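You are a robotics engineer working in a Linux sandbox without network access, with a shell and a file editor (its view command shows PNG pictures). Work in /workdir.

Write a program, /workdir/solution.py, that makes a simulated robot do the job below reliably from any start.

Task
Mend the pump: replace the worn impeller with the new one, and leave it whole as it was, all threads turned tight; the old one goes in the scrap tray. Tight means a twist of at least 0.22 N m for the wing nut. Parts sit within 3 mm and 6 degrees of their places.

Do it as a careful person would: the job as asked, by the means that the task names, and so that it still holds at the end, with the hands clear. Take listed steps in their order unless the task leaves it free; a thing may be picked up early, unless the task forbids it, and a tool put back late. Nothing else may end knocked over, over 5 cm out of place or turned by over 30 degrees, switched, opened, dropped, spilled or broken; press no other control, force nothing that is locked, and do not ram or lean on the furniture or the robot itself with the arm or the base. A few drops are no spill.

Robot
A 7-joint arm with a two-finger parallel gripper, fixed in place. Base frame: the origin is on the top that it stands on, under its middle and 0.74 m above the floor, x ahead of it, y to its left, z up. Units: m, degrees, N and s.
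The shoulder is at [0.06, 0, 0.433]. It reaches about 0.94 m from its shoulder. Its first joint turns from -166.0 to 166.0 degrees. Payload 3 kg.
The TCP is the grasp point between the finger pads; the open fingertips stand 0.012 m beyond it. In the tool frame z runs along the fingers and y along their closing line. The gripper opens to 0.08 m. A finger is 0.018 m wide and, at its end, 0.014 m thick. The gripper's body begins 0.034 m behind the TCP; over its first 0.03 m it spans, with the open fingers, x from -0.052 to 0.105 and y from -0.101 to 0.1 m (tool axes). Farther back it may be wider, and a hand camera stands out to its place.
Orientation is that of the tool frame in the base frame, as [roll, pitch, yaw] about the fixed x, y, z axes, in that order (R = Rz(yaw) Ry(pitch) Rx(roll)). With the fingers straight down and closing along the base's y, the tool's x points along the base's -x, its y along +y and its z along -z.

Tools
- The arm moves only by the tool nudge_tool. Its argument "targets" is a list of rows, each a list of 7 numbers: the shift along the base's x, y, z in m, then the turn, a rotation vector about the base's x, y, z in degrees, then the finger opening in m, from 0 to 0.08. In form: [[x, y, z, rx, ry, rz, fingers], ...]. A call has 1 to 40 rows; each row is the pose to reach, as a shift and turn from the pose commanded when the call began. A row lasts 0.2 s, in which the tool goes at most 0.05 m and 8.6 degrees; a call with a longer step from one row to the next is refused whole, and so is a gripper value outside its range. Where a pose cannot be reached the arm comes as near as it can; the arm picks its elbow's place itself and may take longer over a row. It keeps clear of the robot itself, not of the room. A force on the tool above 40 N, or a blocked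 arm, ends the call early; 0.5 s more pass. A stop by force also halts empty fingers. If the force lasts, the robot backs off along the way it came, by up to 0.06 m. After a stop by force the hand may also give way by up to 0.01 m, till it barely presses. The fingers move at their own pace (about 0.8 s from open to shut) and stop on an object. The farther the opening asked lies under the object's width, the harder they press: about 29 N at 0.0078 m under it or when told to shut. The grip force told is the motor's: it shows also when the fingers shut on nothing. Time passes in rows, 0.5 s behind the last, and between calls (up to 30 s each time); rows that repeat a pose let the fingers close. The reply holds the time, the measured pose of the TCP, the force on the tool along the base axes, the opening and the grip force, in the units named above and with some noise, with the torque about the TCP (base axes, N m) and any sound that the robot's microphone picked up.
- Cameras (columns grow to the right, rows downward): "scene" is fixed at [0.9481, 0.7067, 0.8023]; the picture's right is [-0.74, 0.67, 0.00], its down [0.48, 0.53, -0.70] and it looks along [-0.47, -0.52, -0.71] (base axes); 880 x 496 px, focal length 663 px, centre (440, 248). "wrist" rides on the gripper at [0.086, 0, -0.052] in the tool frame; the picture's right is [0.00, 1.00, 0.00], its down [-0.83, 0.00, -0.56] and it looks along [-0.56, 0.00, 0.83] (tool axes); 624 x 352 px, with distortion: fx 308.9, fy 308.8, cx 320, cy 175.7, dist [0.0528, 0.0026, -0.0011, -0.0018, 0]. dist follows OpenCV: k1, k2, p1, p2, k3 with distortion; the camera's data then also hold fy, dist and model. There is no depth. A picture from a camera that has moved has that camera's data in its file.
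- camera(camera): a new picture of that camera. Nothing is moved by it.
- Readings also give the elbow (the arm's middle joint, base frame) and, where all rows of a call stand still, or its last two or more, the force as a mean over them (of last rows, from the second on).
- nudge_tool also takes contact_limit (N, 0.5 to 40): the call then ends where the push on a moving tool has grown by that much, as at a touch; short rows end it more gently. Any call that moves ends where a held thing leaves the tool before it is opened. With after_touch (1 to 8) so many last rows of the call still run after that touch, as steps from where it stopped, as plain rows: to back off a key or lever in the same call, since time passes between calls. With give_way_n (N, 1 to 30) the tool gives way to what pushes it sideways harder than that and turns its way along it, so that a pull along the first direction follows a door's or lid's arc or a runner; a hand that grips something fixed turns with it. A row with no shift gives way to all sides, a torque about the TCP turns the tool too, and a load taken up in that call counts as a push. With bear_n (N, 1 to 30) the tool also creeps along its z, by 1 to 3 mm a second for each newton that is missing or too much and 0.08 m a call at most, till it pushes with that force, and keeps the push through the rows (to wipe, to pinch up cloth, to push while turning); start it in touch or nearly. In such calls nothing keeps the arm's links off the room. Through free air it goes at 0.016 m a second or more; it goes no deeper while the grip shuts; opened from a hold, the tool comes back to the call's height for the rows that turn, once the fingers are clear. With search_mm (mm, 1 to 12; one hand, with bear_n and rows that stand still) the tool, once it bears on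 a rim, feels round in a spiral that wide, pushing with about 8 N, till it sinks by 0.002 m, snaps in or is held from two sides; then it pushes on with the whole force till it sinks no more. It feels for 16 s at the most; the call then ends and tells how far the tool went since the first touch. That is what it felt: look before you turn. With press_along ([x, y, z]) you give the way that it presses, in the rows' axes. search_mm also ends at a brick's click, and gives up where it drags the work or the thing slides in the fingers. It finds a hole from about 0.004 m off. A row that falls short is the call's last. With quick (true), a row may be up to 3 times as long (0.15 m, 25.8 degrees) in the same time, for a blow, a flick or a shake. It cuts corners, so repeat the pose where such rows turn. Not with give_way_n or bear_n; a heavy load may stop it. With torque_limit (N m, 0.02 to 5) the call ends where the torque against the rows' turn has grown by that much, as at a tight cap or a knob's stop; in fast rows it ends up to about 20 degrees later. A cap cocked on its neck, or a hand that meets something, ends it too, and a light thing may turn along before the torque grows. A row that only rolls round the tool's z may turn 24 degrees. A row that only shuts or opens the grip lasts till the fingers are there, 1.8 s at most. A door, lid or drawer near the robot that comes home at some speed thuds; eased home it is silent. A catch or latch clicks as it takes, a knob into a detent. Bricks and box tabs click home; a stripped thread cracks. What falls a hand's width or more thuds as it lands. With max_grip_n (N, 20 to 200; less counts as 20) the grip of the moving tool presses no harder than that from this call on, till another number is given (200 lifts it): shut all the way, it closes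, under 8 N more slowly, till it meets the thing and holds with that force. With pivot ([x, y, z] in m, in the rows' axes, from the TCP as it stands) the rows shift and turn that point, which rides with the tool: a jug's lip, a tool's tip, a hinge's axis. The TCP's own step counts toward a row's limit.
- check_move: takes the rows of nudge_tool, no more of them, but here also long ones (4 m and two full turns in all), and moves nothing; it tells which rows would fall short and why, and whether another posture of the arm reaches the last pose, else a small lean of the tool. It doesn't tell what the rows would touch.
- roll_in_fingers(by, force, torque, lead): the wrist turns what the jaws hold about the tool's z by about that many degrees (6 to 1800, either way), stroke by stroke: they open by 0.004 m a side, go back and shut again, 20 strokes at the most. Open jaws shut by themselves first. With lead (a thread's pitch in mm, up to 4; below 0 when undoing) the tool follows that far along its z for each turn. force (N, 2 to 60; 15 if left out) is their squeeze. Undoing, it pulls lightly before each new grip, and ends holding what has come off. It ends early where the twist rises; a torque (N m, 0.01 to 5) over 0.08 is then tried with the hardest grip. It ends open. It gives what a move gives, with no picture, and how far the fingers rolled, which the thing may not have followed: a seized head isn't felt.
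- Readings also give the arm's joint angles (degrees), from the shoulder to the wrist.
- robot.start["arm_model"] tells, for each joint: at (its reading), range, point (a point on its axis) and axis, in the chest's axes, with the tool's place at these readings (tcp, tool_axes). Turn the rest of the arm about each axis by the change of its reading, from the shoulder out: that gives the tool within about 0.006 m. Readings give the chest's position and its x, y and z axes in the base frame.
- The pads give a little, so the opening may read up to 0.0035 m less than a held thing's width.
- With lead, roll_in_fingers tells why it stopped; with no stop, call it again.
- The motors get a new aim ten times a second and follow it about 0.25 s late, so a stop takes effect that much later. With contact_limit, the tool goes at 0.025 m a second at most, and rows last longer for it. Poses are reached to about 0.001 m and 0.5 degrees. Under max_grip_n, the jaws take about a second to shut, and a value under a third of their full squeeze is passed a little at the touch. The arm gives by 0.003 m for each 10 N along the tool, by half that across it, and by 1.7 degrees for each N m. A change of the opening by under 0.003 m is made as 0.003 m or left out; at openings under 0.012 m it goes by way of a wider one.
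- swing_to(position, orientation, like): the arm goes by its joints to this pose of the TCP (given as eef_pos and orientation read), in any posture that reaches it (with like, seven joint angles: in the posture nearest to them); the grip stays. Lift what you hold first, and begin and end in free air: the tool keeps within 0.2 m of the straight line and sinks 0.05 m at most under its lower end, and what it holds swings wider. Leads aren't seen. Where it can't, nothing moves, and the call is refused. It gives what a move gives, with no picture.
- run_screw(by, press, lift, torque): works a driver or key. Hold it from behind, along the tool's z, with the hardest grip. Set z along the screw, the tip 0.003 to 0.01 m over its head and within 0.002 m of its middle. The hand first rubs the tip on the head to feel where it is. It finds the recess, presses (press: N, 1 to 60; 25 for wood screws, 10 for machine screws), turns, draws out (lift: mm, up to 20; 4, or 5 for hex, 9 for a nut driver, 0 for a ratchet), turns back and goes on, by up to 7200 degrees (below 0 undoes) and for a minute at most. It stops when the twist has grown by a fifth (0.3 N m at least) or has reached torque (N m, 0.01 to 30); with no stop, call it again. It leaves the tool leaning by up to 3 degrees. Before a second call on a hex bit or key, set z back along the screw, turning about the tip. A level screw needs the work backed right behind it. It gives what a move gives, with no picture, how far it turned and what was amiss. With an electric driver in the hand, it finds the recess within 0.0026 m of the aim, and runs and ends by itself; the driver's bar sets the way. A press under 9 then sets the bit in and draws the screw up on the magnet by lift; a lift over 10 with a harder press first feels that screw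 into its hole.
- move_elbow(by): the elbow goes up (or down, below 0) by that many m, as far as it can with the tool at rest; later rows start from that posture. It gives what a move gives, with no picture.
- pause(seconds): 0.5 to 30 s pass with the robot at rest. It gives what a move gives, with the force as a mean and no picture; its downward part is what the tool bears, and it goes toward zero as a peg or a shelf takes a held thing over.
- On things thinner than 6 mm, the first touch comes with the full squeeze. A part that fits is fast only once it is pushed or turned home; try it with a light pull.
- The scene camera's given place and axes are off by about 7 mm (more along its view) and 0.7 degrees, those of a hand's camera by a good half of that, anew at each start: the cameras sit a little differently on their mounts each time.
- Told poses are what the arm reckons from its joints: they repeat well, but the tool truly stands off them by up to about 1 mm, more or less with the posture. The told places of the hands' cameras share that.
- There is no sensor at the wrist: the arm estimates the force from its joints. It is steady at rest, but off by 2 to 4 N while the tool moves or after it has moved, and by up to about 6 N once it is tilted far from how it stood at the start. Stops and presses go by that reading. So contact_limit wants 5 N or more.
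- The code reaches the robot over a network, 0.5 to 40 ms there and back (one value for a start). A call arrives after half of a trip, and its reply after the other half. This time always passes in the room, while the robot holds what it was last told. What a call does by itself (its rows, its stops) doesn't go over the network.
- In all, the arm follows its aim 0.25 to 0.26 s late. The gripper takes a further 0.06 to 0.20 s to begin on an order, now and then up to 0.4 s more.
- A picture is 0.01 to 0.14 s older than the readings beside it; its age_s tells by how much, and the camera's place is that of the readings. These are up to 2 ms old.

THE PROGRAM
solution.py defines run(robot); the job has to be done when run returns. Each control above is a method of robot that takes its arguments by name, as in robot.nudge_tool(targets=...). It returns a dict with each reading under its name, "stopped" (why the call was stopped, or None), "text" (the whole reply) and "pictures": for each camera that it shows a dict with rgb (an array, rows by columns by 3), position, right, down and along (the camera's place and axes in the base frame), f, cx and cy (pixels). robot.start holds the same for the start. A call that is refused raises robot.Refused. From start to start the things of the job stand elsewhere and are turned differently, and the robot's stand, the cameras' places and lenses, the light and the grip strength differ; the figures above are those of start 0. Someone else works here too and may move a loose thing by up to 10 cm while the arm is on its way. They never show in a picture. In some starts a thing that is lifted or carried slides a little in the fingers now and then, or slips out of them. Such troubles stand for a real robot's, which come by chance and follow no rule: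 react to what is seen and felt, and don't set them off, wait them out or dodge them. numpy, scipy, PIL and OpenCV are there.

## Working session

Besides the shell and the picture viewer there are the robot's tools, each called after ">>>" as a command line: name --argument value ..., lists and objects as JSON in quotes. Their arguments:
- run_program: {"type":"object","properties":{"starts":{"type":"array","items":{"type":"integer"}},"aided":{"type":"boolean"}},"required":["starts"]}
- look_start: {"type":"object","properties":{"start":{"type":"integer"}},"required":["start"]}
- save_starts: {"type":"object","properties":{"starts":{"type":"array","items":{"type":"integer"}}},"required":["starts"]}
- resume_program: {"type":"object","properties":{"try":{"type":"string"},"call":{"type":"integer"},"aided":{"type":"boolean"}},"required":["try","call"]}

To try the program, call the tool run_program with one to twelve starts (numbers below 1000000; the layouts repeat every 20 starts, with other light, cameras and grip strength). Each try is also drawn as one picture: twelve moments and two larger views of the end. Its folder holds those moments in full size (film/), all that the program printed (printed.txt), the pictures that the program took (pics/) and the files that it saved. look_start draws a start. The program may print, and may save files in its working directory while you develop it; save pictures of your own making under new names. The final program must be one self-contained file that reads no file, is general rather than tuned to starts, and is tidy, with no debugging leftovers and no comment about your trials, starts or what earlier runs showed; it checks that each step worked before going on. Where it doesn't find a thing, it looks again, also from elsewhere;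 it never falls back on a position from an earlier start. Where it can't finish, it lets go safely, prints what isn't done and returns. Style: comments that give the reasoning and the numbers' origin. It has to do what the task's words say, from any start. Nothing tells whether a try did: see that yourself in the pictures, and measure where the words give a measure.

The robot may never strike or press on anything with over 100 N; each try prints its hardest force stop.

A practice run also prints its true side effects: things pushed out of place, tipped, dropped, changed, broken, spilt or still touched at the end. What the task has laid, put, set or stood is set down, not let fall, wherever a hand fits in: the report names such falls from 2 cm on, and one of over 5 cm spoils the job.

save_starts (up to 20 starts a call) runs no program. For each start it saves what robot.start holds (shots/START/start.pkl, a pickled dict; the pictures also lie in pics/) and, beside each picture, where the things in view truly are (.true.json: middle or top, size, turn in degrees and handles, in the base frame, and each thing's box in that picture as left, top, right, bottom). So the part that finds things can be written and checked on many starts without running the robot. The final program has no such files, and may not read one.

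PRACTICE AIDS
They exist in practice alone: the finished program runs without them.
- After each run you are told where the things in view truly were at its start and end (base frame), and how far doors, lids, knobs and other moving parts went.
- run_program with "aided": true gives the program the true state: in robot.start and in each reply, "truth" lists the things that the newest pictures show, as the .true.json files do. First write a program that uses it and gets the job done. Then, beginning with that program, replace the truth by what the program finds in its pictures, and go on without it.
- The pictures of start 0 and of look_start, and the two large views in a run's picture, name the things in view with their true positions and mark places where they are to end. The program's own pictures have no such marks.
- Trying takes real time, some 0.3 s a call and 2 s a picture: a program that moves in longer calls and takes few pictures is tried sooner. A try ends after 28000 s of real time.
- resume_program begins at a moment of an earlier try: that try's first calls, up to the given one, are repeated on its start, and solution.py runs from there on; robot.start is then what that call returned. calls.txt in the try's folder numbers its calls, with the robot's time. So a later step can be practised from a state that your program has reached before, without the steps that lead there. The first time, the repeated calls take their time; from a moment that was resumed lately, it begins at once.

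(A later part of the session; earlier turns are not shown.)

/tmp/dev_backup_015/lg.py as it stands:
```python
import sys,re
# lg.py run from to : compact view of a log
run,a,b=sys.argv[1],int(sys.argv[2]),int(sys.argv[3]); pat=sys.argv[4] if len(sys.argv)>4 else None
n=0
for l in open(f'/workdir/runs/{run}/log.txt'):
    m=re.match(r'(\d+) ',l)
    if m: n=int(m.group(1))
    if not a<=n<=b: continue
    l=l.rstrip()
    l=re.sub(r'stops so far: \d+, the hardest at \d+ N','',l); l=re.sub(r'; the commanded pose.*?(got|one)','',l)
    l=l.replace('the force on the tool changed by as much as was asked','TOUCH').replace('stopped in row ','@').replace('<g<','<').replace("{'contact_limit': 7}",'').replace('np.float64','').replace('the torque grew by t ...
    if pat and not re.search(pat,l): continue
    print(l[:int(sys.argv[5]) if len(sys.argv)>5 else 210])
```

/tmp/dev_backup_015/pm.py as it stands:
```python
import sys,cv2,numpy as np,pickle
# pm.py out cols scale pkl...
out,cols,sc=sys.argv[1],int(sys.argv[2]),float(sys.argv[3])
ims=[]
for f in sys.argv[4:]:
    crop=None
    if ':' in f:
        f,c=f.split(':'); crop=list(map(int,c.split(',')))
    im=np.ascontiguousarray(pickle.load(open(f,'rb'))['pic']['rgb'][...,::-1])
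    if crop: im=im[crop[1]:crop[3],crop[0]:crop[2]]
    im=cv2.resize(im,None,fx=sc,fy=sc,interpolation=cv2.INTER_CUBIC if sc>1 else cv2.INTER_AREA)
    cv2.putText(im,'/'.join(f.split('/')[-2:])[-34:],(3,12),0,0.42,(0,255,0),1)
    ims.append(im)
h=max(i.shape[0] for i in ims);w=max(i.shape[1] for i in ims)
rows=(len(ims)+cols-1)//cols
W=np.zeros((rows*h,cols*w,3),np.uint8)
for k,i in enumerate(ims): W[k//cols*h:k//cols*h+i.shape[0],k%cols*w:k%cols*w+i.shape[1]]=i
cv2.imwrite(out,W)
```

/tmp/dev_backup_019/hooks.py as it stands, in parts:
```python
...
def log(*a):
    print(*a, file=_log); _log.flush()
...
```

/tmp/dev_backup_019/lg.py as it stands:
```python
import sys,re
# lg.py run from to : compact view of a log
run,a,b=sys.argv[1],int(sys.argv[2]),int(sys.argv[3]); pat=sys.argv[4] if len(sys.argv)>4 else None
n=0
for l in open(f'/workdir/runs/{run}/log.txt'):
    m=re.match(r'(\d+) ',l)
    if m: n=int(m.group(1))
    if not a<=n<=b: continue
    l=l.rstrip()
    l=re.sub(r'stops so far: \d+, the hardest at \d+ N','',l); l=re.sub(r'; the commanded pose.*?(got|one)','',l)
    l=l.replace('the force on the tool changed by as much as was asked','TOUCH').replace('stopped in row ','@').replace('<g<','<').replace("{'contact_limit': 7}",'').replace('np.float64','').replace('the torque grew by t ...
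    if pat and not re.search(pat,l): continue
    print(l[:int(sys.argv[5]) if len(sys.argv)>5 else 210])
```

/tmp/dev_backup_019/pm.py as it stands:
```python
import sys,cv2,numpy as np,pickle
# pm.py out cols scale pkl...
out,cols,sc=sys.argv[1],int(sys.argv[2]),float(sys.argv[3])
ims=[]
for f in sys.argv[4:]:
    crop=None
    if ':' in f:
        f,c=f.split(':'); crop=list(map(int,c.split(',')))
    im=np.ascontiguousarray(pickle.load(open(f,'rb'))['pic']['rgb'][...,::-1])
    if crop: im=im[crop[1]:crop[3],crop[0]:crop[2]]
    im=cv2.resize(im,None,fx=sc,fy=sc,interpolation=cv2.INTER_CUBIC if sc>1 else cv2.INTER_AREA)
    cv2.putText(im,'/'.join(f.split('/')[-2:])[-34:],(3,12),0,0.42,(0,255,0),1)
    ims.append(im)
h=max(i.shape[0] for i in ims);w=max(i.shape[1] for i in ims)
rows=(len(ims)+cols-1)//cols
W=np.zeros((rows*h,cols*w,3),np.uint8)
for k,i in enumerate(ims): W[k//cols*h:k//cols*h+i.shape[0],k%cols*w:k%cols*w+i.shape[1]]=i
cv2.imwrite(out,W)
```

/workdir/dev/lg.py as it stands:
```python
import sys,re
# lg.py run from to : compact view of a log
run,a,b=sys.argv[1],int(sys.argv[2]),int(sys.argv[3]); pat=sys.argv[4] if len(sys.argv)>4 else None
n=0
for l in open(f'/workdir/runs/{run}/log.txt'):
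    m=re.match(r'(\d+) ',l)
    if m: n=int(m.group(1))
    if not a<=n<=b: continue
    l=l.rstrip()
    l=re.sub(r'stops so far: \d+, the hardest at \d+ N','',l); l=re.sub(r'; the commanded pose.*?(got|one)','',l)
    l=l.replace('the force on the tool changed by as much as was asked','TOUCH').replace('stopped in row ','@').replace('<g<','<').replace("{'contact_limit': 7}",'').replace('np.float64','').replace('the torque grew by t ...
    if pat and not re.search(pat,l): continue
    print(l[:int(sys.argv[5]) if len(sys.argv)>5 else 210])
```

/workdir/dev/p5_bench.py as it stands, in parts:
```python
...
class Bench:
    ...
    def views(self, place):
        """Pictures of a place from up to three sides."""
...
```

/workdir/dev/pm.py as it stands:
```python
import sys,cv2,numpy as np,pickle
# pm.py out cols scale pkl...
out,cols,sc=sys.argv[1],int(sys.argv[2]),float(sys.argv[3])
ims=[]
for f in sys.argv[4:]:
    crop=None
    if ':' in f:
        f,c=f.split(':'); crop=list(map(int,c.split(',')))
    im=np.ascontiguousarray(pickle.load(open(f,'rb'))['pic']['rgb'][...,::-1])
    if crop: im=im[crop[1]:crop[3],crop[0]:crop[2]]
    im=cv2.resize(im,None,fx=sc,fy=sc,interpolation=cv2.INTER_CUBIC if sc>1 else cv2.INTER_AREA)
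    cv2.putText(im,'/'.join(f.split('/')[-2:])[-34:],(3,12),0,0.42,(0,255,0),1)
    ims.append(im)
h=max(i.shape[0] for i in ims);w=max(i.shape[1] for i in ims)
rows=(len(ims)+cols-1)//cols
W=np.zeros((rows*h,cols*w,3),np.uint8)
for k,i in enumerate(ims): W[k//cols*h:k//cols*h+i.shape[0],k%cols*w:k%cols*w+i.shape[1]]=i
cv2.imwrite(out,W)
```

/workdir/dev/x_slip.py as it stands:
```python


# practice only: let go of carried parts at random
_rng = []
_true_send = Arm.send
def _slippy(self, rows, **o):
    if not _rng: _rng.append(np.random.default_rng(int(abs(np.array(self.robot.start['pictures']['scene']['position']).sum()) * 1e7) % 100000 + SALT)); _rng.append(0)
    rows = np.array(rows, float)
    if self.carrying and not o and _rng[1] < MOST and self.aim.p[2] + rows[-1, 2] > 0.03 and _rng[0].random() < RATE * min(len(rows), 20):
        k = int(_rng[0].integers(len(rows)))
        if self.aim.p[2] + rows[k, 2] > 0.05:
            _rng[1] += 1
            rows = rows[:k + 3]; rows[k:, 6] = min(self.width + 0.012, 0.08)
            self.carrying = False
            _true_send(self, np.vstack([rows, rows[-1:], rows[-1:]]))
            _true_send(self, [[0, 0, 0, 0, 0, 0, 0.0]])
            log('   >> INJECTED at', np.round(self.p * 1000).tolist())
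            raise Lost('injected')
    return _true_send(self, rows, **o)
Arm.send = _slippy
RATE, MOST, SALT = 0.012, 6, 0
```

```bash
cd /workdir/dev && python - <<'EOF'
import re,subprocess
out=[]
for s,key in ((1,4),(5,1),(2,2)):
    L=open(f'/workdir/runs/023_start{s}/log.txt').read().split('INJECTED')[key]
    n=re.findall(r'\n(\d+) PIC views(.*)',L)[:3]
    print(s,n)
    out+=[f'../runs/023_start{s}/c{int(k):04d}.pkl' for k,_ in n]
subprocess.run(['python','pm.py','/tmp/m1.png','3','1.0']+out,check=True)
EOF
python lg.py 023_start4 0 3000 'INJ|PIC.*clamp' 160 | tail -14
```

```text
1 []
5 []
2 []
4 PIC look_from_above<find_pump<survey new impeller(319, 151, 10) y9.0 t0 impeller cup(480, 120, 76) y180.0 t0 clamp yoke(480, 106, 105) y180.0 t0 wing nut(480,
354 PIC park<take_off clamp yoke(671, 35, 151) y-131.0 t0 wing nut(671, 234, 9) y-46.0 t0 wing nut(746, 194, 9) y-81.0 t0
   >> INJECTED at [681.0, 165.0, 160.0]
374 PIC views<find_fallen<find_again impeller cup(665, 164, 16) y141.0 t0 clamp yoke(672, 36, 12) y-130.0 t0
   >> INJECTED at [480.0, 120.0, 160.0]
533 PIC views<find_fallen<find_again clamp yoke(639, 53, 12) y-17.0 t180
590 PIC views<find_fallen<find_again clamp yoke(631, 53, 12) y-21.0 t180
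609 PIC views<find_fallen<find_again clamp yoke(623, 51, 12) y-21.0 t178
627 PIC views<find_fallen<find_again clamp yoke(615, 50, 12) y-22.0 t178
645 PIC views<find_fallen<find_again clamp yoke(606, 49, 12) y-23.0 t177
663 PIC views<find_fallen<find_again clamp yoke(606, 48, 12) y-22.0 t177
681 PIC views<find_fallen<find_again clamp yoke(609, 53, 12) y-19.0 t177
699 PIC views<find_fallen<find_again clamp yoke(609, 52, 12) y-18.0 t177
717 PIC views<find_fallen<find_again clamp yoke(608, 50, 12) y-17.0 t177Traceback (most recent call last):
  File "/workdir/dev/pm.py", line 14, in <module>
    h=max(i.shape[0] for i in ims);w=max(i.shape[1] for i in ims)
ValueError: max() iterable argument is empty
Traceback (most recent call last):
  File "<stdin>", line 8, in <module>
subprocess.CalledProcessError: Command '['python', 'pm.py', '/tmp/m1.png', '3', '1.0']' returned non-zero exit status 1.
```

```bash
cd /workdir/dev; wc -l p*.py hooks.py x_slip.py; cat p1_motion.py
```

```text
  314 p1_motion.py
   63 p2_room.py
  299 p3_sight.py
   63 p4_parts.py
  301 p5_bench.py
  239 p6_hands.py
  375 p7_job.py
   18 pm.py
   72 hooks.py
   21 x_slip.py
 1765 total
from functools import cached_property, partial

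import numpy as np
import cv2
from scipy.optimize import least_squares, minimize
from scipy.spatial.transform import Rotation as Rot

UP = np.array([0.0, 0.0, 1.0])


class Trouble(Exception):
    """A step did not work and cannot be put right."""


class Lost(Trouble):
    """A part has slipped out of the fingers, or does not stand where it was put."""


def wrap(angle, period=360.0):
    return (angle + period / 2) % period - period / 2


def heading(angle):
    return np.array([np.cos(np.radians(angle)), np.sin(np.radians(angle)), 0.0])


def angle_of(v):
    return float(np.degrees(np.arctan2(v[1], v[0])))


def spin(angle):
    return Rot.from_euler("z", angle, degrees=True).as_matrix()


def at_height(p, z):
    return np.array([p[0], p[1], z])


def flat_distance(p, q):
    return float(np.hypot(p[0] - q[0], p[1] - q[1]))


class Pose:
    """A place p and axes R."""

    def __init__(self, p, R=np.eye(3)):
        self.p, self.R = np.array(p, float), np.array(R, float)

    def __call__(self, points):
        return np.asarray(points, float) @ self.R.T + self.p

    def __matmul__(self, other):
        return Pose(self(other.p), self.R @ other.R)

    def inverse(self):
        return Pose(-self.R.T @ self.p, self.R.T)

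    def moved(self, shift=(0, 0, 0), turn=(0, 0, 0)):
        """Shifted, and turned about its own origin by a rotation vector in degrees."""
        return Pose(self.p + shift, Rot.from_rotvec(turn, degrees=True).as_matrix() @ self.R)

    @property
    def yaw(self):
        return angle_of(self.R[:, 0])

    @property
    def tilt(self):
        return float(np.degrees(np.arccos(np.clip(self.R[2, 2], -1, 1))))


# ---------------------------------------------------------------- the arm

SHOULDER = np.array([0.06, 0.0, 0.433])
CAMERA_IN_TOOL = np.array([0.086, 0.0, -0.052])
VIEW_IN_TOOL = np.array([-0.56, 0.0, 0.83])
FINGERTIP = 0.012          # the fingertips stand this far beyond the TCP
STIFFNESS = 3300.0         # N/m along the tool: it gives 0.003 m for each 10 N
TRAVEL_Z = 0.16            # what hangs 0.03 under the TCP still clears the nuts' top at 0.118


def hand(p, yaw, lean=0.0):
    """Tool pose with the fingers down and the hand camera looking along the heading `yaw`.

    The jaws close across that heading. A lean tips the hand about the closing
    line toward the heading, which raises the camera."""
    return Pose(p, spin(yaw) @ Rot.from_euler("y", lean, degrees=True).as_matrix() @ np.diag([-1.0, 1.0, -1.0]))


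def view(target, distance, yaw, lean=0.0):
    """Tool pose from which the hand camera looks at a point from this distance."""
    R = hand(target, yaw, lean).R
    return Pose(target - R @ (CAMERA_IN_TOOL + distance * VIEW_IN_TOOL), R)


def hand_yaw(pose):
    return angle_of(pose.R[:, 1]) - 90.0


def hand_lean(pose):
    return float(np.degrees(np.arctan2(pose.R[2, 0], -pose.R[2, 2])))


def bearing(p):
    return angle_of(np.asarray(p) - SHOULDER)


def wrist_turn(pose):
    """The hand's yaw against the arm's plane. The last joint allows -119 to 209, middle 45."""
    return wrap(hand_yaw(pose) - bearing(pose.p) - 45.0) + 45.0


class Kinematics:
    """The arm's chain, from robot.start["arm_model"]."""

    def __init__(self, start):
        model, chest = start["arm_model"], np.array(start["chest position"])
        self.zero, self.range = np.array(model["at"]), np.array(model["range"])
        self.points = np.array(model["point"]) + chest
        self.axes = np.array(model["axis"]) / np.linalg.norm(model["axis"], axis=1)[:, None]
        self.tool = Pose(np.array(model["tcp"]) + chest, Rot.from_matrix(np.array(model["tool_axes"]).T).as_matrix())

    def forward(self, joints):
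        turns = Rot.from_rotvec(self.axes * (joints - self.zero)[:, None], degrees=True).as_matrix()
        link, points, axes = Pose(np.zeros(3)), [], []
        for point, axis, R in zip(self.points, self.axes, turns):
            points.append(link(point))
            axes.append(link.R @ axis)
            link = link @ Pose(point - R @ point, R)
        return link @ self.tool, np.array(points), np.array(axes)

    def upright(self, pose):
        """Joint angles for a pose with the elbow up and the wrist unflipped, or None."""
        joints = np.array([bearing(pose.p), 30.0, 0.0, 130.0, 0.0, 20.0, -wrist_turn(pose)])
        weight = np.array([1, 1, 0.3, 1, 0.3, 1, 1])   # the two twisting joints move least
        for _ in range(40):
            tool, points, axes = self.forward(joints)
            error = np.r_[pose.p - tool.p, 0.3 * Rot.from_matrix(pose.R @ tool.R.T).as_rotvec()]
            if np.linalg.norm(error) < 3e-4:
                inside = np.all((joints > self.range[:, 0] + 3) & (joints < self.range[:, 1] - 3))
                return joints if inside else None
            J = np.vstack([np.cross(axes, tool.p - points).T, 0.3 * axes.T]) * weight
            step = np.degrees(weight * (J.T @ np.linalg.solve(J @ J.T + 1e-5 * np.eye(6), error)))
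            joints = joints + step * min(1.0, 15.0 / np.abs(step).max())
        return None

    def reaches(self, pose):
        """Under about -5 degrees at the sixth joint the arm takes to a flipped wrist, and can't reach out again."""
        joints = self.upright(pose)
        return joints is not None and joints[5] > -5 and joints[3] > 35


class Arm:
    """Moves of the tool, and its latest readings."""

    def __init__(self, robot):
        self.robot, self.reply = robot, robot.start
        self.kinematics = Kinematics(robot.start)
        self.opening = 0.08
        self.carrying = False
        # Rows count from the commanded pose. The measured one lies some 0.0003 m off it, anew with each move,
        # which is much against the fits' play; so the commanded pose is reckoned along.
        self.aim = self.pose

    @property
    def pose(self):
        return Pose(self.p, Rot.from_euler("xyz", self.reply["orientation"], degrees=True).as_matrix())

    @property
    def p(self):
        return np.array(self.reply["eef_pos"])

    @property
    def yaw(self):
        return hand_yaw(self.pose)

    @property
    def width(self):
        return self.reply["width"]

    @property
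    def twist(self):
        return self.reply["torque"][2]

    def send(self, rows, **options):
        """Run these rows. Returns why they were stopped, or None."""
        rows = np.array(rows, float)
        self.reply = self.robot.nudge_tool(targets=rows.tolist(), **options)
        stopped, shift, turn = self.reply["stopped"], rows[-1, :3], rows[-1, 3:6]
        if stopped and "contact_limit" in options:   # it stays on the rows' line
            share = (self.p - self.aim.p) @ shift / (shift @ shift + 1e-12)
            self.aim = self.aim.moved(share * shift, share * turn)
        else:
            self.aim = self.pose if stopped or "bear_n" in options else self.aim.moved(shift, turn)
        if self.carrying and (self.width < 0.0015 or "left the tool" in (stopped or "")):
            self.carrying = False
            raise Lost("the part slipped out of the fingers")
        return stopped

    def shift(self, by=(0, 0, 0), turn=0.0, step=0.02, turn_step=8.0, rest=0, **options):
        """Shift, and roll about the vertical, from the commanded pose."""
        by = np.array(by, float)
        n = max(1, int(np.ceil(max(np.linalg.norm(by) / step, abs(turn) / turn_step) - 1e-9)))
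        n = min(n, 40 - rest)
        rows = [[*(by * k / n), 0, 0, turn * k / n, self.opening] for k in range(1, n + 1)]
        return self.send(rows + rows[-1:] * rest, **options)

    def roll(self, turn, pitch=0.0, step=23.0, **options):
        """Roll the upright tool, following a thread's pitch. Only a true roll is allowed such long rows."""
        try:
            return self.shift(UP * pitch * turn / 360, turn, turn_step=step, rest=1, **options)
        except self.robot.Refused:
            return self.shift(UP * pitch * turn / 360, turn, rest=1, **options)

    def jaws(self, opening):
        self.opening, self.carrying = opening, False
        for _ in range(3):   # a finger's first touch on a fixed thing may count as a force stop
            if not self.shift(max_grip_n=200):
                break

    def miss(self, goal):
        """How far the tool is from a pose, in m; a degree counts as a millimetre."""
        here = self.pose
        return max(np.linalg.norm(goal.p - here.p), np.degrees(Rot.from_matrix(goal.R @ here.R.T).magnitude()) / 1000)

    def follow(self, path, rest=1, **options):
        """Go through these poses, which lie a row's step apart at most."""
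        for first in range(0, len(path), 38):
            rows = [[*(q.p - self.aim.p), *Rot.from_matrix(q.R @ self.aim.R.T).as_rotvec(degrees=True), self.opening]
                    for q in path[first:first + 38]]
            if self.send(rows + rows[-1:] * rest, **options):
                return self.reply["stopped"]
            if not options:   # in free air the readings slowly trim the reckoning, and at once if the arm fell short
                here, share = self.pose, 1.0 if self.miss(self.aim) > 0.003 else 0.15
                turn = Rot.from_matrix(here.R @ self.aim.R.T).as_rotvec(degrees=True)
                self.aim = self.aim.moved(share * (here.p - self.aim.p), share * turn)
        return None

    def line(self, goal, step=0.03, **options):
        """Straight to a pose by the shortest turn."""
        shift, turn = goal.p - self.aim.p, Rot.from_matrix(goal.R @ self.aim.R.T).as_rotvec(degrees=True)
        n = max(1, int(np.ceil(max(np.linalg.norm(shift) / step, np.linalg.norm(turn) / 8.0))))
        return self.follow([self.aim.moved(shift * k / n, turn * k / n) for k in range(1, n + 1)], **options)

    def at_height(self, z):
        return Pose(at_height(self.aim.p, z), self.aim.R)

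    def rise(self, z):
        if self.p[2] < z - 0.004 and self.line(self.at_height(z), rest=0):
            raise Trouble("the hand was stopped on its way up")

    def arc(self, goal, z):
        """Rows at the height z round the shoulder to above a pose. The hand turns as its last joint allows,
        and upright if it turns far: a lean toward the forearm's line would flip the wrist."""
        ends = np.array([[bearing(q.p), flat_distance(q.p, SHOULDER), max(z, q.p[2]), wrist_turn(q), hand_lean(q)]
                         for q in (self.aim, goal)])
        if abs(ends[1, 3] - ends[0, 3]) > 45 and np.abs(ends[:, 4]).max() > 2:
            ends = ends[[0, 0, 1, 1]]
            ends[1:3, 1], ends[1:3, 4] = np.clip(ends[1:3, 1], 0.4, 0.72), 0
        path = []
        for first, change in zip(ends, np.diff(ends, axis=0)):
            length = np.linalg.norm([np.radians(change[0]) * ends[:, 1].max(), change[1], change[2]])
            n = max(1, int(np.ceil(max(length / 0.035, np.hypot(change[0] + change[3], change[4]) / 7.5))))
            path += [hand(at_height(SHOULDER + r * heading(b), height), b + turn, lean)
                     for b, r, height, turn, lean in first + np.outer(np.arange(1, n + 1) / n, change)]
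        return path

    def unflip(self):
        """Wind a flipped wrist back, high over the bench: the fifth joint first, with the sixth kept bent."""
        self.rise(0.3)
        now, out = np.array(self.reply["joint angles"]), bearing(self.p)
        goal = self.kinematics.upright(hand(at_height(SHOULDER + 0.45 * heading(out), 0.35), out + 45))
        between = np.r_[goal[:5], -25, goal[6]]
        offset = self.kinematics.forward(now)[0].inverse() @ self.aim
        self.follow([self.kinematics.forward(joints)[0] @ offset
                     for joints in (*np.linspace(now, between, 70), *np.linspace(between, goal, 16))])

    def travel(self, goal, z):
        """Up to the height z, across, and straight down to a pose in free air."""
        self.rise(z)
        for _ in range(3):
            path = self.arc(goal, z)
            stopped = self.follow(path, rest=0)
            # Near the base the elbow drifts sideways, and in the end that flips the wrist.
            if abs(self.reply["joint angles"][4]) > 35:
                self.reply = self.robot.move_elbow(by=0.2)
            if abs(self.reply["joint angles"][4]) > 110 and not stopped:
                self.unflip()
            elif stopped or self.miss(path[-1]) < 0.005:
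                break
        if stopped or self.line(goal) or self.miss(goal) > 0.006:
            raise Trouble("the arm did not get to its place")

    def feel_to(self, goal, step=0.003):
        """Slowly to a pose. False where a touch ends the way; as the force reading jitters, it has to come twice."""
        for _ in range(4):
            before = self.p
            if not self.line(goal, step, contact_limit=7):
                return True
            if np.linalg.norm(self.p - before) < 0.0015:
                break
        return False

    def lower(self, z, step=0.002):
        """Straight down till the tool touches, to the height z at most. True if it touched."""
        return not self.feel_to(self.at_height(z), step)

    def press(self, force):
        """From a touch, push down with about this force till the tool sinks no more, and ease off."""
        for _ in range(8):
            z = self.p[2]
            self.shift(UP * (z - force / STIFFNESS - self.aim.p[2]), step=0.002, rest=1)
            if z - self.p[2] < 0.0005:
                break
        self.shift(UP * (self.p[2] - self.aim.p[2]), rest=1)
```

```bash
cd /workdir/dev; cat p2_room.py p3_sight.py
```

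```text
# ---------------------------------------------------------------- room for the hand

def block_points(x, y, z, gap=0.012):
    """Points on the skin of a box."""
    axes = [np.linspace(lo, hi, max(2, int(np.ceil((hi - lo) / gap)) + 1)) for lo, hi in (x, y, z)]
    grid = np.stack(np.meshgrid(*axes, indexing="ij"), -1)
    skin = np.ones(grid.shape[:3], bool)
    skin[1:-1, 1:-1, 1:-1] = False
    return grid[skin]


# The hand in tool axes. Its outer bounds are given; the split into boxes is read off the scene pictures.
HAND_POINTS = np.vstack([
    block_points((-0.022, 0.022), (-0.101, 0.101), (-0.060, -0.034)),         # body
    block_points((-0.032, 0.032), (-0.101, 0.101), (-0.105, -0.060)),
    block_points((-0.052, -0.022), (-0.020, 0.020), (-0.086, -0.046)),        # box on its back
    block_points((0.070, 0.096), (-0.018, 0.018), (-0.086, -0.050)),          # camera
    block_points((0.096, 0.107), (-0.018, 0.018), (-0.080, -0.066)),
    block_points((0.032, 0.070), (-0.010, 0.010), (-0.102, -0.068)),          # its stalk
    block_points((-0.050, 0.050), (-0.060, 0.060), (-0.200, -0.105), 0.025),  # wrist
    block_points((-0.065, 0.065), (-0.065, 0.065), (-0.340, -0.200), 0.035)])


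def finger_points(opening):
    """A finger is 0.018 wide, 0.014 thick at its end and about twice that at its root."""
    return np.array([[x, side * (opening / 2 + share * thick), z]
                     for z, thick in ((0.012, 0.014), (0.002, 0.014), (-0.010, 0.017), (-0.022, 0.023), (-0.034, 0.028))
                     for side in (-1, 1) for share in (0, 0.5, 1) for x in (-0.009, 0, 0.009)])


def box(pose, x, y, z):
    """Distance function of a box with these bounds in the axes of a pose."""
    bounds, back = np.array([x, y, z]), pose.inverse()

    def distance(points):
        beyond = np.abs(back(points) - bounds.mean(1)) - (bounds[:, 1] - bounds[:, 0]) / 2
        return np.linalg.norm(np.maximum(beyond, 0), axis=-1) + np.minimum(beyond.max(-1), 0)
    return distance


def column(foot, radius, top):
    """Distance function of an upright cylinder."""
    def distance(points):
        beyond = np.stack([np.hypot(points[..., 0] - foot[0], points[..., 1] - foot[1]) - radius,
                           points[..., 2] - top], -1)
        return np.linalg.norm(np.maximum(beyond, 0), axis=-1) + np.minimum(beyond.max(-1), 0)
    return distance


def clearance(points, obstacles):
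    return min(float(distance(points).min()) for distance in obstacles)


# The plate that the robot is bolted to, measured in the scene pictures.
STAND = box(Pose(np.zeros(3)), (-0.21, 0.145), (-0.14, 0.22), (0.0, 0.105))


def room(pose, opening, obstacles):
    """The gap between the hand at this pose and the nearest obstacle, or between its body and the bench."""
    body = pose(HAND_POINTS)
    return min(clearance(np.vstack([body, pose(finger_points(opening))]), obstacles), body[:, 2].min())


# ---------------------------------------------------------------- seeing

class Picture:
    """A picture with its camera. Colours are kept as log ratios, which shade doesn't change."""

    def __init__(self, data, mount=None, white=None):
        self.rgb = data["rgb"]
        self.told = Pose(data["position"], Rot.from_matrix(np.c_[data["right"], data["down"], data["along"]]).as_matrix())
        self.camera = self.told @ mount if mount else self.told
        self.lens = np.array([[data["f"], 0, data["cx"]], [0, data.get("fy", data["f"]), data["cy"]], [0, 0, 1.0]])
        self.dist = np.array(data.get("dist", np.zeros(5)), float)
        self.size = np.array(self.rgb.shape[1::-1])
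        self.likeness = {}   # by shape
        # The offset keeps the grain in deep shadow from looking like colour.
        logs = np.log(cv2.GaussianBlur(self.rgb.astype(np.float32), (0, 0), 0.7) + 4)
        self.logs, ratios = logs, logs[..., ::2] - logs[..., 1:2]
        self.white = self.grey_of(ratios) if white is None else white
        self.red, self.blue = np.moveaxis(ratios - self.white, -1, 0)
        # Polished metal that mirrors a lamp has no colour left. The sensor's white is 240.
        dim = min(1.3 * np.median(self.rgb[..., 1]), 215)
        self.glare = np.clip((np.exp(logs[..., 1]) - dim) / (235 - dim), 0, 1).astype(np.float32)

    @staticmethod
    def grey_of(ratios):
        """The colour cast: the commonest colour near neutral, which is the bench's."""
        ratios, grey = ratios[::4, ::4].reshape(-1, 2), np.zeros(2, np.float32)
        for reach in (0.35, 0.2, 0.12, 0.08):
            near = np.linalg.norm(ratios - grey, axis=1) < reach
            grey = np.median(ratios[near], axis=0) if near.any() else grey
        return grey

    @cached_property
    def grain(self):
        """The direction of the edges as (cos, sin) of its doubled angle, fading out where there is no edge."""
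        across, down = cv2.Sobel(self.logs, -1, 1, 0) / 8, cv2.Sobel(self.logs, -1, 0, 1) / 8
        xx, yy, xy = (across * across).mean(-1), (down * down).mean(-1), (across * down).mean(-1)
        return cv2.GaussianBlur(np.dstack([xx - yy, 2 * xy]) / (xx + yy + 0.03 ** 2)[..., None], (0, 0), 0.8)

    def project(self, points, camera=None):
        camera = camera or self.camera
        local = (np.asarray(points, float) - camera.p) @ camera.R
        depth = np.maximum(local[..., 2], 0.01)
        x, y = local[..., 0] / depth, local[..., 1] / depth
        k1, k2, p1, p2, k3 = self.dist
        r2 = np.minimum(x * x + y * y, 4.0)
        radial = 1 + r2 * (k1 + r2 * (k2 + r2 * k3))
        x, y = x * radial + 2 * p1 * x * y + p2 * (r2 + 2 * x * x), y * radial + p1 * (r2 + 2 * y * y) + 2 * p2 * x * y
        return np.stack([x, y], -1) * np.diag(self.lens)[:2] + self.lens[:2, 2]

    def rays(self, pixels):
        flat = cv2.undistortPoints(np.asarray(pixels, float).reshape(-1, 1, 2), self.lens, self.dist)[:, 0]
        return np.c_[flat, np.ones(len(flat))] @ self.camera.R.T

    def on_level(self, pixel, z):
        ray = self.rays(pixel)[0]
        return self.camera.p + ray * (z - self.camera.p[2]) / ray[2]

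    def shows(self, pixels, margin=2):
        return np.all((pixels >= margin) & (pixels < self.size - margin), axis=-1)


def sample(image, pixels):
    pixels = pixels.astype(np.float32)
    return cv2.remap(image, pixels[..., 0], pixels[..., 1], cv2.INTER_LINEAR, borderMode=cv2.BORDER_REPLICATE)


def squares(middle, reach, cell):
    """The middles of the level squares that cover a circle."""
    count = np.ceil(reach / cell - 0.5)
    steps = np.arange(-count, count + 1) * cell
    return [middle + [x, y, 0] for x in steps for y in steps if np.hypot(x, y) < reach + cell]


def drum(radius, bottom, top, x=0.0, sides=24):
    ring = np.array([radius * heading(360.0 * k / sides) + [x, 0, 0] for k in range(sides)])
    return np.vstack([ring + UP * bottom, ring + UP * top])


def plate(corners, thickness):
    """An upright plate with these (x, z) corners."""
    return np.array([[x, side * thickness / 2, z] for x, z in corners for side in (-1, 1)])


def star(count, *pieces):
    return [piece @ spin(360.0 * k / count).T for k in range(count) for piece in pieces]


class Shape:
    """A thing's outside as convex pieces about the middle of its foot, and its colour.

    `hue` weighs the red and blue log ratios so that grey gives 0 and the thing about 1 or more; a grey one has none.
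    `tilts` are the turns about its x axis at which it comes to rest: upright, on its side, and others."""

    def __init__(self, pieces, period, hue, tilts=(0,), shiny=False):
        self.pieces, self.period, self.hue, self.tilts, self.shiny = pieces, period, hue, tilts, shiny
        self.corners = np.vstack(pieces)
        self.radius, self.height = np.hypot(*self.corners[:, :2].T).max(), self.corners[:, 2].max()

    def middle(self, pose):
        return pose(UP * self.height / 2)

    def resting(self, place, yaw, tilt):
        """The pose with its middle over a place and its lowest corner at that place's height."""
        pose = Pose(np.zeros(3), spin(yaw) @ Rot.from_euler("x", tilt, degrees=True).as_matrix())
        return pose.moved(place - at_height(self.middle(pose), pose(self.corners)[:, 2].min()))

    def likeness(self, picture):
        if self not in picture.likeness:
            colour = self.hue[0] * picture.red + self.hue[1] * picture.blue if self.hue else np.ones_like(picture.red)
            picture.likeness[self] = np.clip(colour + self.shiny * picture.glare, 0, 1.2)
        return picture.likeness[self]

    def hulls(self, picture, pose):
        """Each piece's outline in the picture, as corners of the shape and as pixels."""
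        for piece in self.pieces:
            pixels = picture.project(pose(piece))
            order = cv2.convexHull(pixels.astype(np.float32), returnPoints=False)[:, 0]
            yield piece[order], pixels[order]

    def outline(self, picture, pose):
        """Points of the shape along its outline, 2 pixels apart, and the outward directions there."""
        points, pixels, normals, owner, walls = [], [], [], [], []
        for k, (corners, hull) in enumerate(self.hulls(picture, pose)):
            sides = np.roll(hull, -1, 0) - hull
            length = np.linalg.norm(sides, axis=1) + 1e-9
            outward = np.c_[sides[:, 1], -sides[:, 0]] / length[:, None]
            way = np.r_[0, np.cumsum(length)]
            stops = np.arange(0, way[-1], max(2.0, way[-1] / 300))
            side = np.searchsorted(way, stops, "right") - 1
            share = ((stops - way[side]) / length[side])[:, None]
            points.append(corners[side] + share * (np.roll(corners, -1, 0) - corners)[side])
            pixels.append(hull[side] + share * sides[side])
            normals.append(outward[side])
            owner.append(np.full(len(side), k))
            walls.append((outward, np.sum(outward * hull, 1)))
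        points, pixels, normals, owner = map(np.concatenate, (points, pixels, normals, owner))
        free = picture.shows(pixels, 4)
        for k, (outward, offset) in enumerate(walls):
            free &= (owner == k) | (((pixels + 2 * normals) @ outward.T - offset).max(1) > 1.0)
        return points[free], normals[free]

    def edges(self, picture, pose, reach):
        """Outline points, their directions, the pixels where the colour ends, and the share that has such an end."""
        points, normals = self.outline(picture, pose)
        if len(points) < 8:
            return points[:0], normals[:0], normals[:0], 0.0
        pixels = picture.project(pose(points))
        along = np.arange(-reach - 2, reach + 2.1, 0.25)
        profile = sample(self.likeness(picture), pixels[:, None] + along[:, None] * normals[:, None])
        total = np.cumsum(profile, axis=1) - profile / 2
        drop = (2 * total[:, 8:-8] - total[:, :-16] - total[:, 16:]) / 8   # from 2 pixels inside to 2 outside
        at = np.argmax(drop, axis=1)
        good = (drop.max(1) > 0.2) & (at > 0) & (at < drop.shape[1] - 1)
        found = pixels + along[at + 8, None] * normals
        return points[good], normals[good], found[good], good.mean()

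    def slide(self, picture, pose, reach):
        """Slide the shape's silhouette over the picture by up to `reach` m. Returns the best match and its pose."""
        hulls = [hull for _, hull in self.hulls(picture, pose)]
        middle = self.middle(pose)
        scale = picture.lens[0, 0] / np.linalg.norm(middle - picture.camera.p)
        rim, window = int(3 + 0.2 * self.radius * scale), int(2 + reach * scale)
        low = np.floor(np.vstack(hulls).min(0)).astype(int) - rim
        size = np.ceil(np.vstack(hulls).max(0)).astype(int) + rim - low
        if size.max() > picture.size[0]:
            return 0.0, pose
        silhouette = np.zeros(size[::-1], np.uint8)
        for hull in hulls:
            cv2.fillConvexPoly(silhouette, np.round((hull - low) * 16).astype(np.int32), 255, cv2.LINE_AA, 4)
        silhouette = cv2.GaussianBlur(silhouette.astype(np.float32) / 255, (0, 0), 1.0)
        silhouette -= silhouette.mean()
        patch = cv2.warpAffine(self.likeness(picture), np.c_[np.eye(2), window - low], tuple(size + 2 * window))
        # Correlation, with a floor under the spread so that faint stains don't count.
        mean, square = (cv2.blur(image, tuple(size), anchor=(0, 0))[:2 * window + 1, :2 * window + 1]
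                        for image in (patch, patch * patch))
        spread = np.sqrt(np.maximum(square - mean * mean, 0) + 0.05 * silhouette.var())
        match = cv2.matchTemplate(patch, silhouette, cv2.TM_CCORR) / (silhouette.size * silhouette.std() * spread)
        _, score, _, at = cv2.minMaxLoc(match)
        moved = picture.on_level(picture.project(middle) + np.array(at) - window, middle[2])
        return score, pose.moved(moved - middle)

    def coloured(self, picture, place, cell):
        """Whether the shape's colour shows in the square of this size about a place."""
        steps = np.linspace(-0.6 * cell, 0.6 * cell, int(cell / 0.002))
        pixels = picture.project(place + np.array([[[x, y, self.height / 2] for x in steps] for y in steps]))
        return np.sum((sample(self.likeness(picture), pixels) > 0.5) & picture.shows(pixels)) >= 4

    def yaws(self, tilt=0):
        """Turns to try: from one to the next the rim moves by about 0.004 m."""
        period = 360 if tilt % 180 else self.period
        return np.arange(0, period, np.clip(0.25 / self.radius, 6, 15)) if period else [0.0]

    def search(self, picture, near, reach, z=0.0):
        """Where the shape may stand at the height z within `reach` of a place: (match, pose), best first."""
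        cell, found = max(self.radius, 0.03), []
        for place in squares(at_height(near, z), reach, cell):
            if self.coloured(picture, place, cell):
                score, pose = max((self.slide(picture, Pose(place, spin(yaw)), 0.7 * cell) for yaw in self.yaws()),
                                  key=lambda hit: hit[0])
                if score > 0.4 and flat_distance(pose.p, near) < reach:
                    found.append((score, pose))
        best = []
        for score, pose in sorted(found, key=lambda hit: -hit[0]):
            if all(flat_distance(pose.p, other.p) > self.radius for _, other in best):
                best.append((score, pose))
        return best

    def fit(self, pictures, pose, play=(0.02, 0.02, 0, 0, 0, 30)):
        """Lay the outline on the colour's edges. `play` tells how far each of the three shifts (m) and
        turns (degrees) may be off. Returns the pose and the share of the outline that is borne out."""
        play = np.array(play, float) * [1, 1, 1, 1, 1, self.period > 0]
        start, x, free = pose, np.zeros(np.count_nonzero(play)), np.diag(play)[:, play > 0]

        def posed(x):
            return start.moved(*np.split(free @ x, 2))

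        for reach in (6, 4, 2, 2):
            seen = [(picture, self.edges(picture, posed(x), reach)) for picture in pictures]
            x = least_squares(lambda x: np.concatenate([misses(q, posed(x), e) for q, e in seen] + [x]),
                              x, loss="cauchy", f_scale=reach / 4, max_nfev=8).x
        return posed(x), float(np.mean([edges[3] for _, edges in seen]))

    def turned(self, pictures, pose):
        """The pose turned about its axis so that the outline crosses the most contrast, of whatever colour."""
        def contrast(picture, pose):
            points, normals = self.outline(picture, pose)
            pixels = picture.project(pose(points))[:, None] + np.arange(-2, 2.1)[:, None] * normals[:, None]
            profile = sample(picture.logs, pixels) if len(points) else np.zeros((1, 5, 3))
            return np.minimum(np.linalg.norm(profile[:, 2:] - profile[:, :-2], axis=-1).max(1), 0.5).mean()

        poses = [pose.moved(turn=UP * turn) for turn in np.arange(-self.period / 2, self.period / 2, 2.0)]
        return max(poses, key=lambda pose: sum(contrast(picture, pose) for picture in pictures))

    def agreement(self, pictures, pose, shifts=np.zeros((1, 3))):
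        """For each shift of the pose: the share of the outline that runs along edges with the shape's colour
        inside, whatever lies behind it. The two best pictures count, as it may be hidden in a third."""
        middle, shares = self.middle(pose), []
        for picture in pictures:
            points, normals = (values[::1 + len(values) // 200] for values in self.outline(picture, pose))
            if len(points) < 20:
                shares.append(np.zeros(len(shifts)))
                continue
            pixels = picture.project(pose(points)) + (picture.project(middle + shifts) - picture.project(middle))[:, None]
            (x, y), grain = normals.T, sample(picture.grain, pixels)
            inside = np.minimum(2 * sample(self.likeness(picture), pixels - 1.5 * normals), 1) * picture.shows(pixels)
            shares.append(np.mean(inside * (grain[..., 0] * (x * x - y * y) + grain[..., 1] * 2 * x * y), axis=1))
        return np.sort(shares, axis=0)[-2:].mean(0)

    def scan(self, pictures, place, cell, tilt):
        """The best agreement, and its pose, for the shape resting with this tilt in the square about a place."""
        steps = np.arange(-cell / 2, cell / 2 + 1e-4, 0.0017)
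        shifts = np.array([[x, y, 0] for x in steps for y in steps])
        poses = [self.resting(place, yaw, tilt) for yaw in self.yaws(tilt)]
        scores = np.array([self.agreement(pictures, pose, shifts) for pose in poses])
        turn, shift = np.unravel_index(np.argmax(scores), scores.shape)
        return scores.max(), poses[turn].moved(shifts[shift])

    def settle(self, pictures, pose):
        """The best agreement near a pose, and its pose: the thing may lean on something."""
        def posed(x):   # in m at the middle and at the rim
            turned = pose.moved(turn=np.degrees(x[3:] / self.radius))
            moved = turned.moved(self.middle(pose) - self.middle(turned) + x[:3])
            return moved.moved(UP * max(0.0, -moved(self.corners)[:, 2].min()))   # not into the bench

        best = minimize(lambda x: -self.agreement(pictures, posed(x))[0], np.zeros(6), method="Nelder-Mead",
                        options={"initial_simplex": 0.004 * np.eye(7, 6, -1), "maxfev": 300})
        return -best.fun, posed(best.x)


def misses(picture, pose, edges, camera=None):
    """How many pixels the outline lies off the edges that were found for it."""
    points, normals, found, _ = edges
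    return np.sum((picture.project(pose(points), camera) - found) * normals, axis=1)


def calibrate(pictures, shape, pose):
    """Where the hand camera truly sits, and where the shape stands, from views of it from several sides.

    The camera's told place is off by some millimetres, most of all along its view, and half a degree."""
    play = np.array([0.003, 0.003, 0.006, 0.4, 0.4, 0.4, 0.01, 0.01, 3.0])

    def unpack(x):
        x = x * play
        return Pose(np.zeros(3)).moved(x[:3], x[3:6]), pose.moved([x[6], x[7], 0], [0, 0, x[8]])

    def errors(x):
        mount, placed = unpack(x)
        return np.concatenate([misses(q, placed, edges, q.told @ mount) for q, edges in seen] + [x])

    x = np.zeros(9)
    for reach in (14, 8, 4, 2, 2):
        mount, placed = unpack(x)
        for picture in pictures:
            picture.camera = picture.told @ mount
        seen = [(picture, shape.edges(picture, placed, reach)) for picture in pictures]
        x = least_squares(errors, x, loss="cauchy", f_scale=reach / 4, max_nfev=10).x
    return (*unpack(x), min(edges[3] for _, edges in seen))
```

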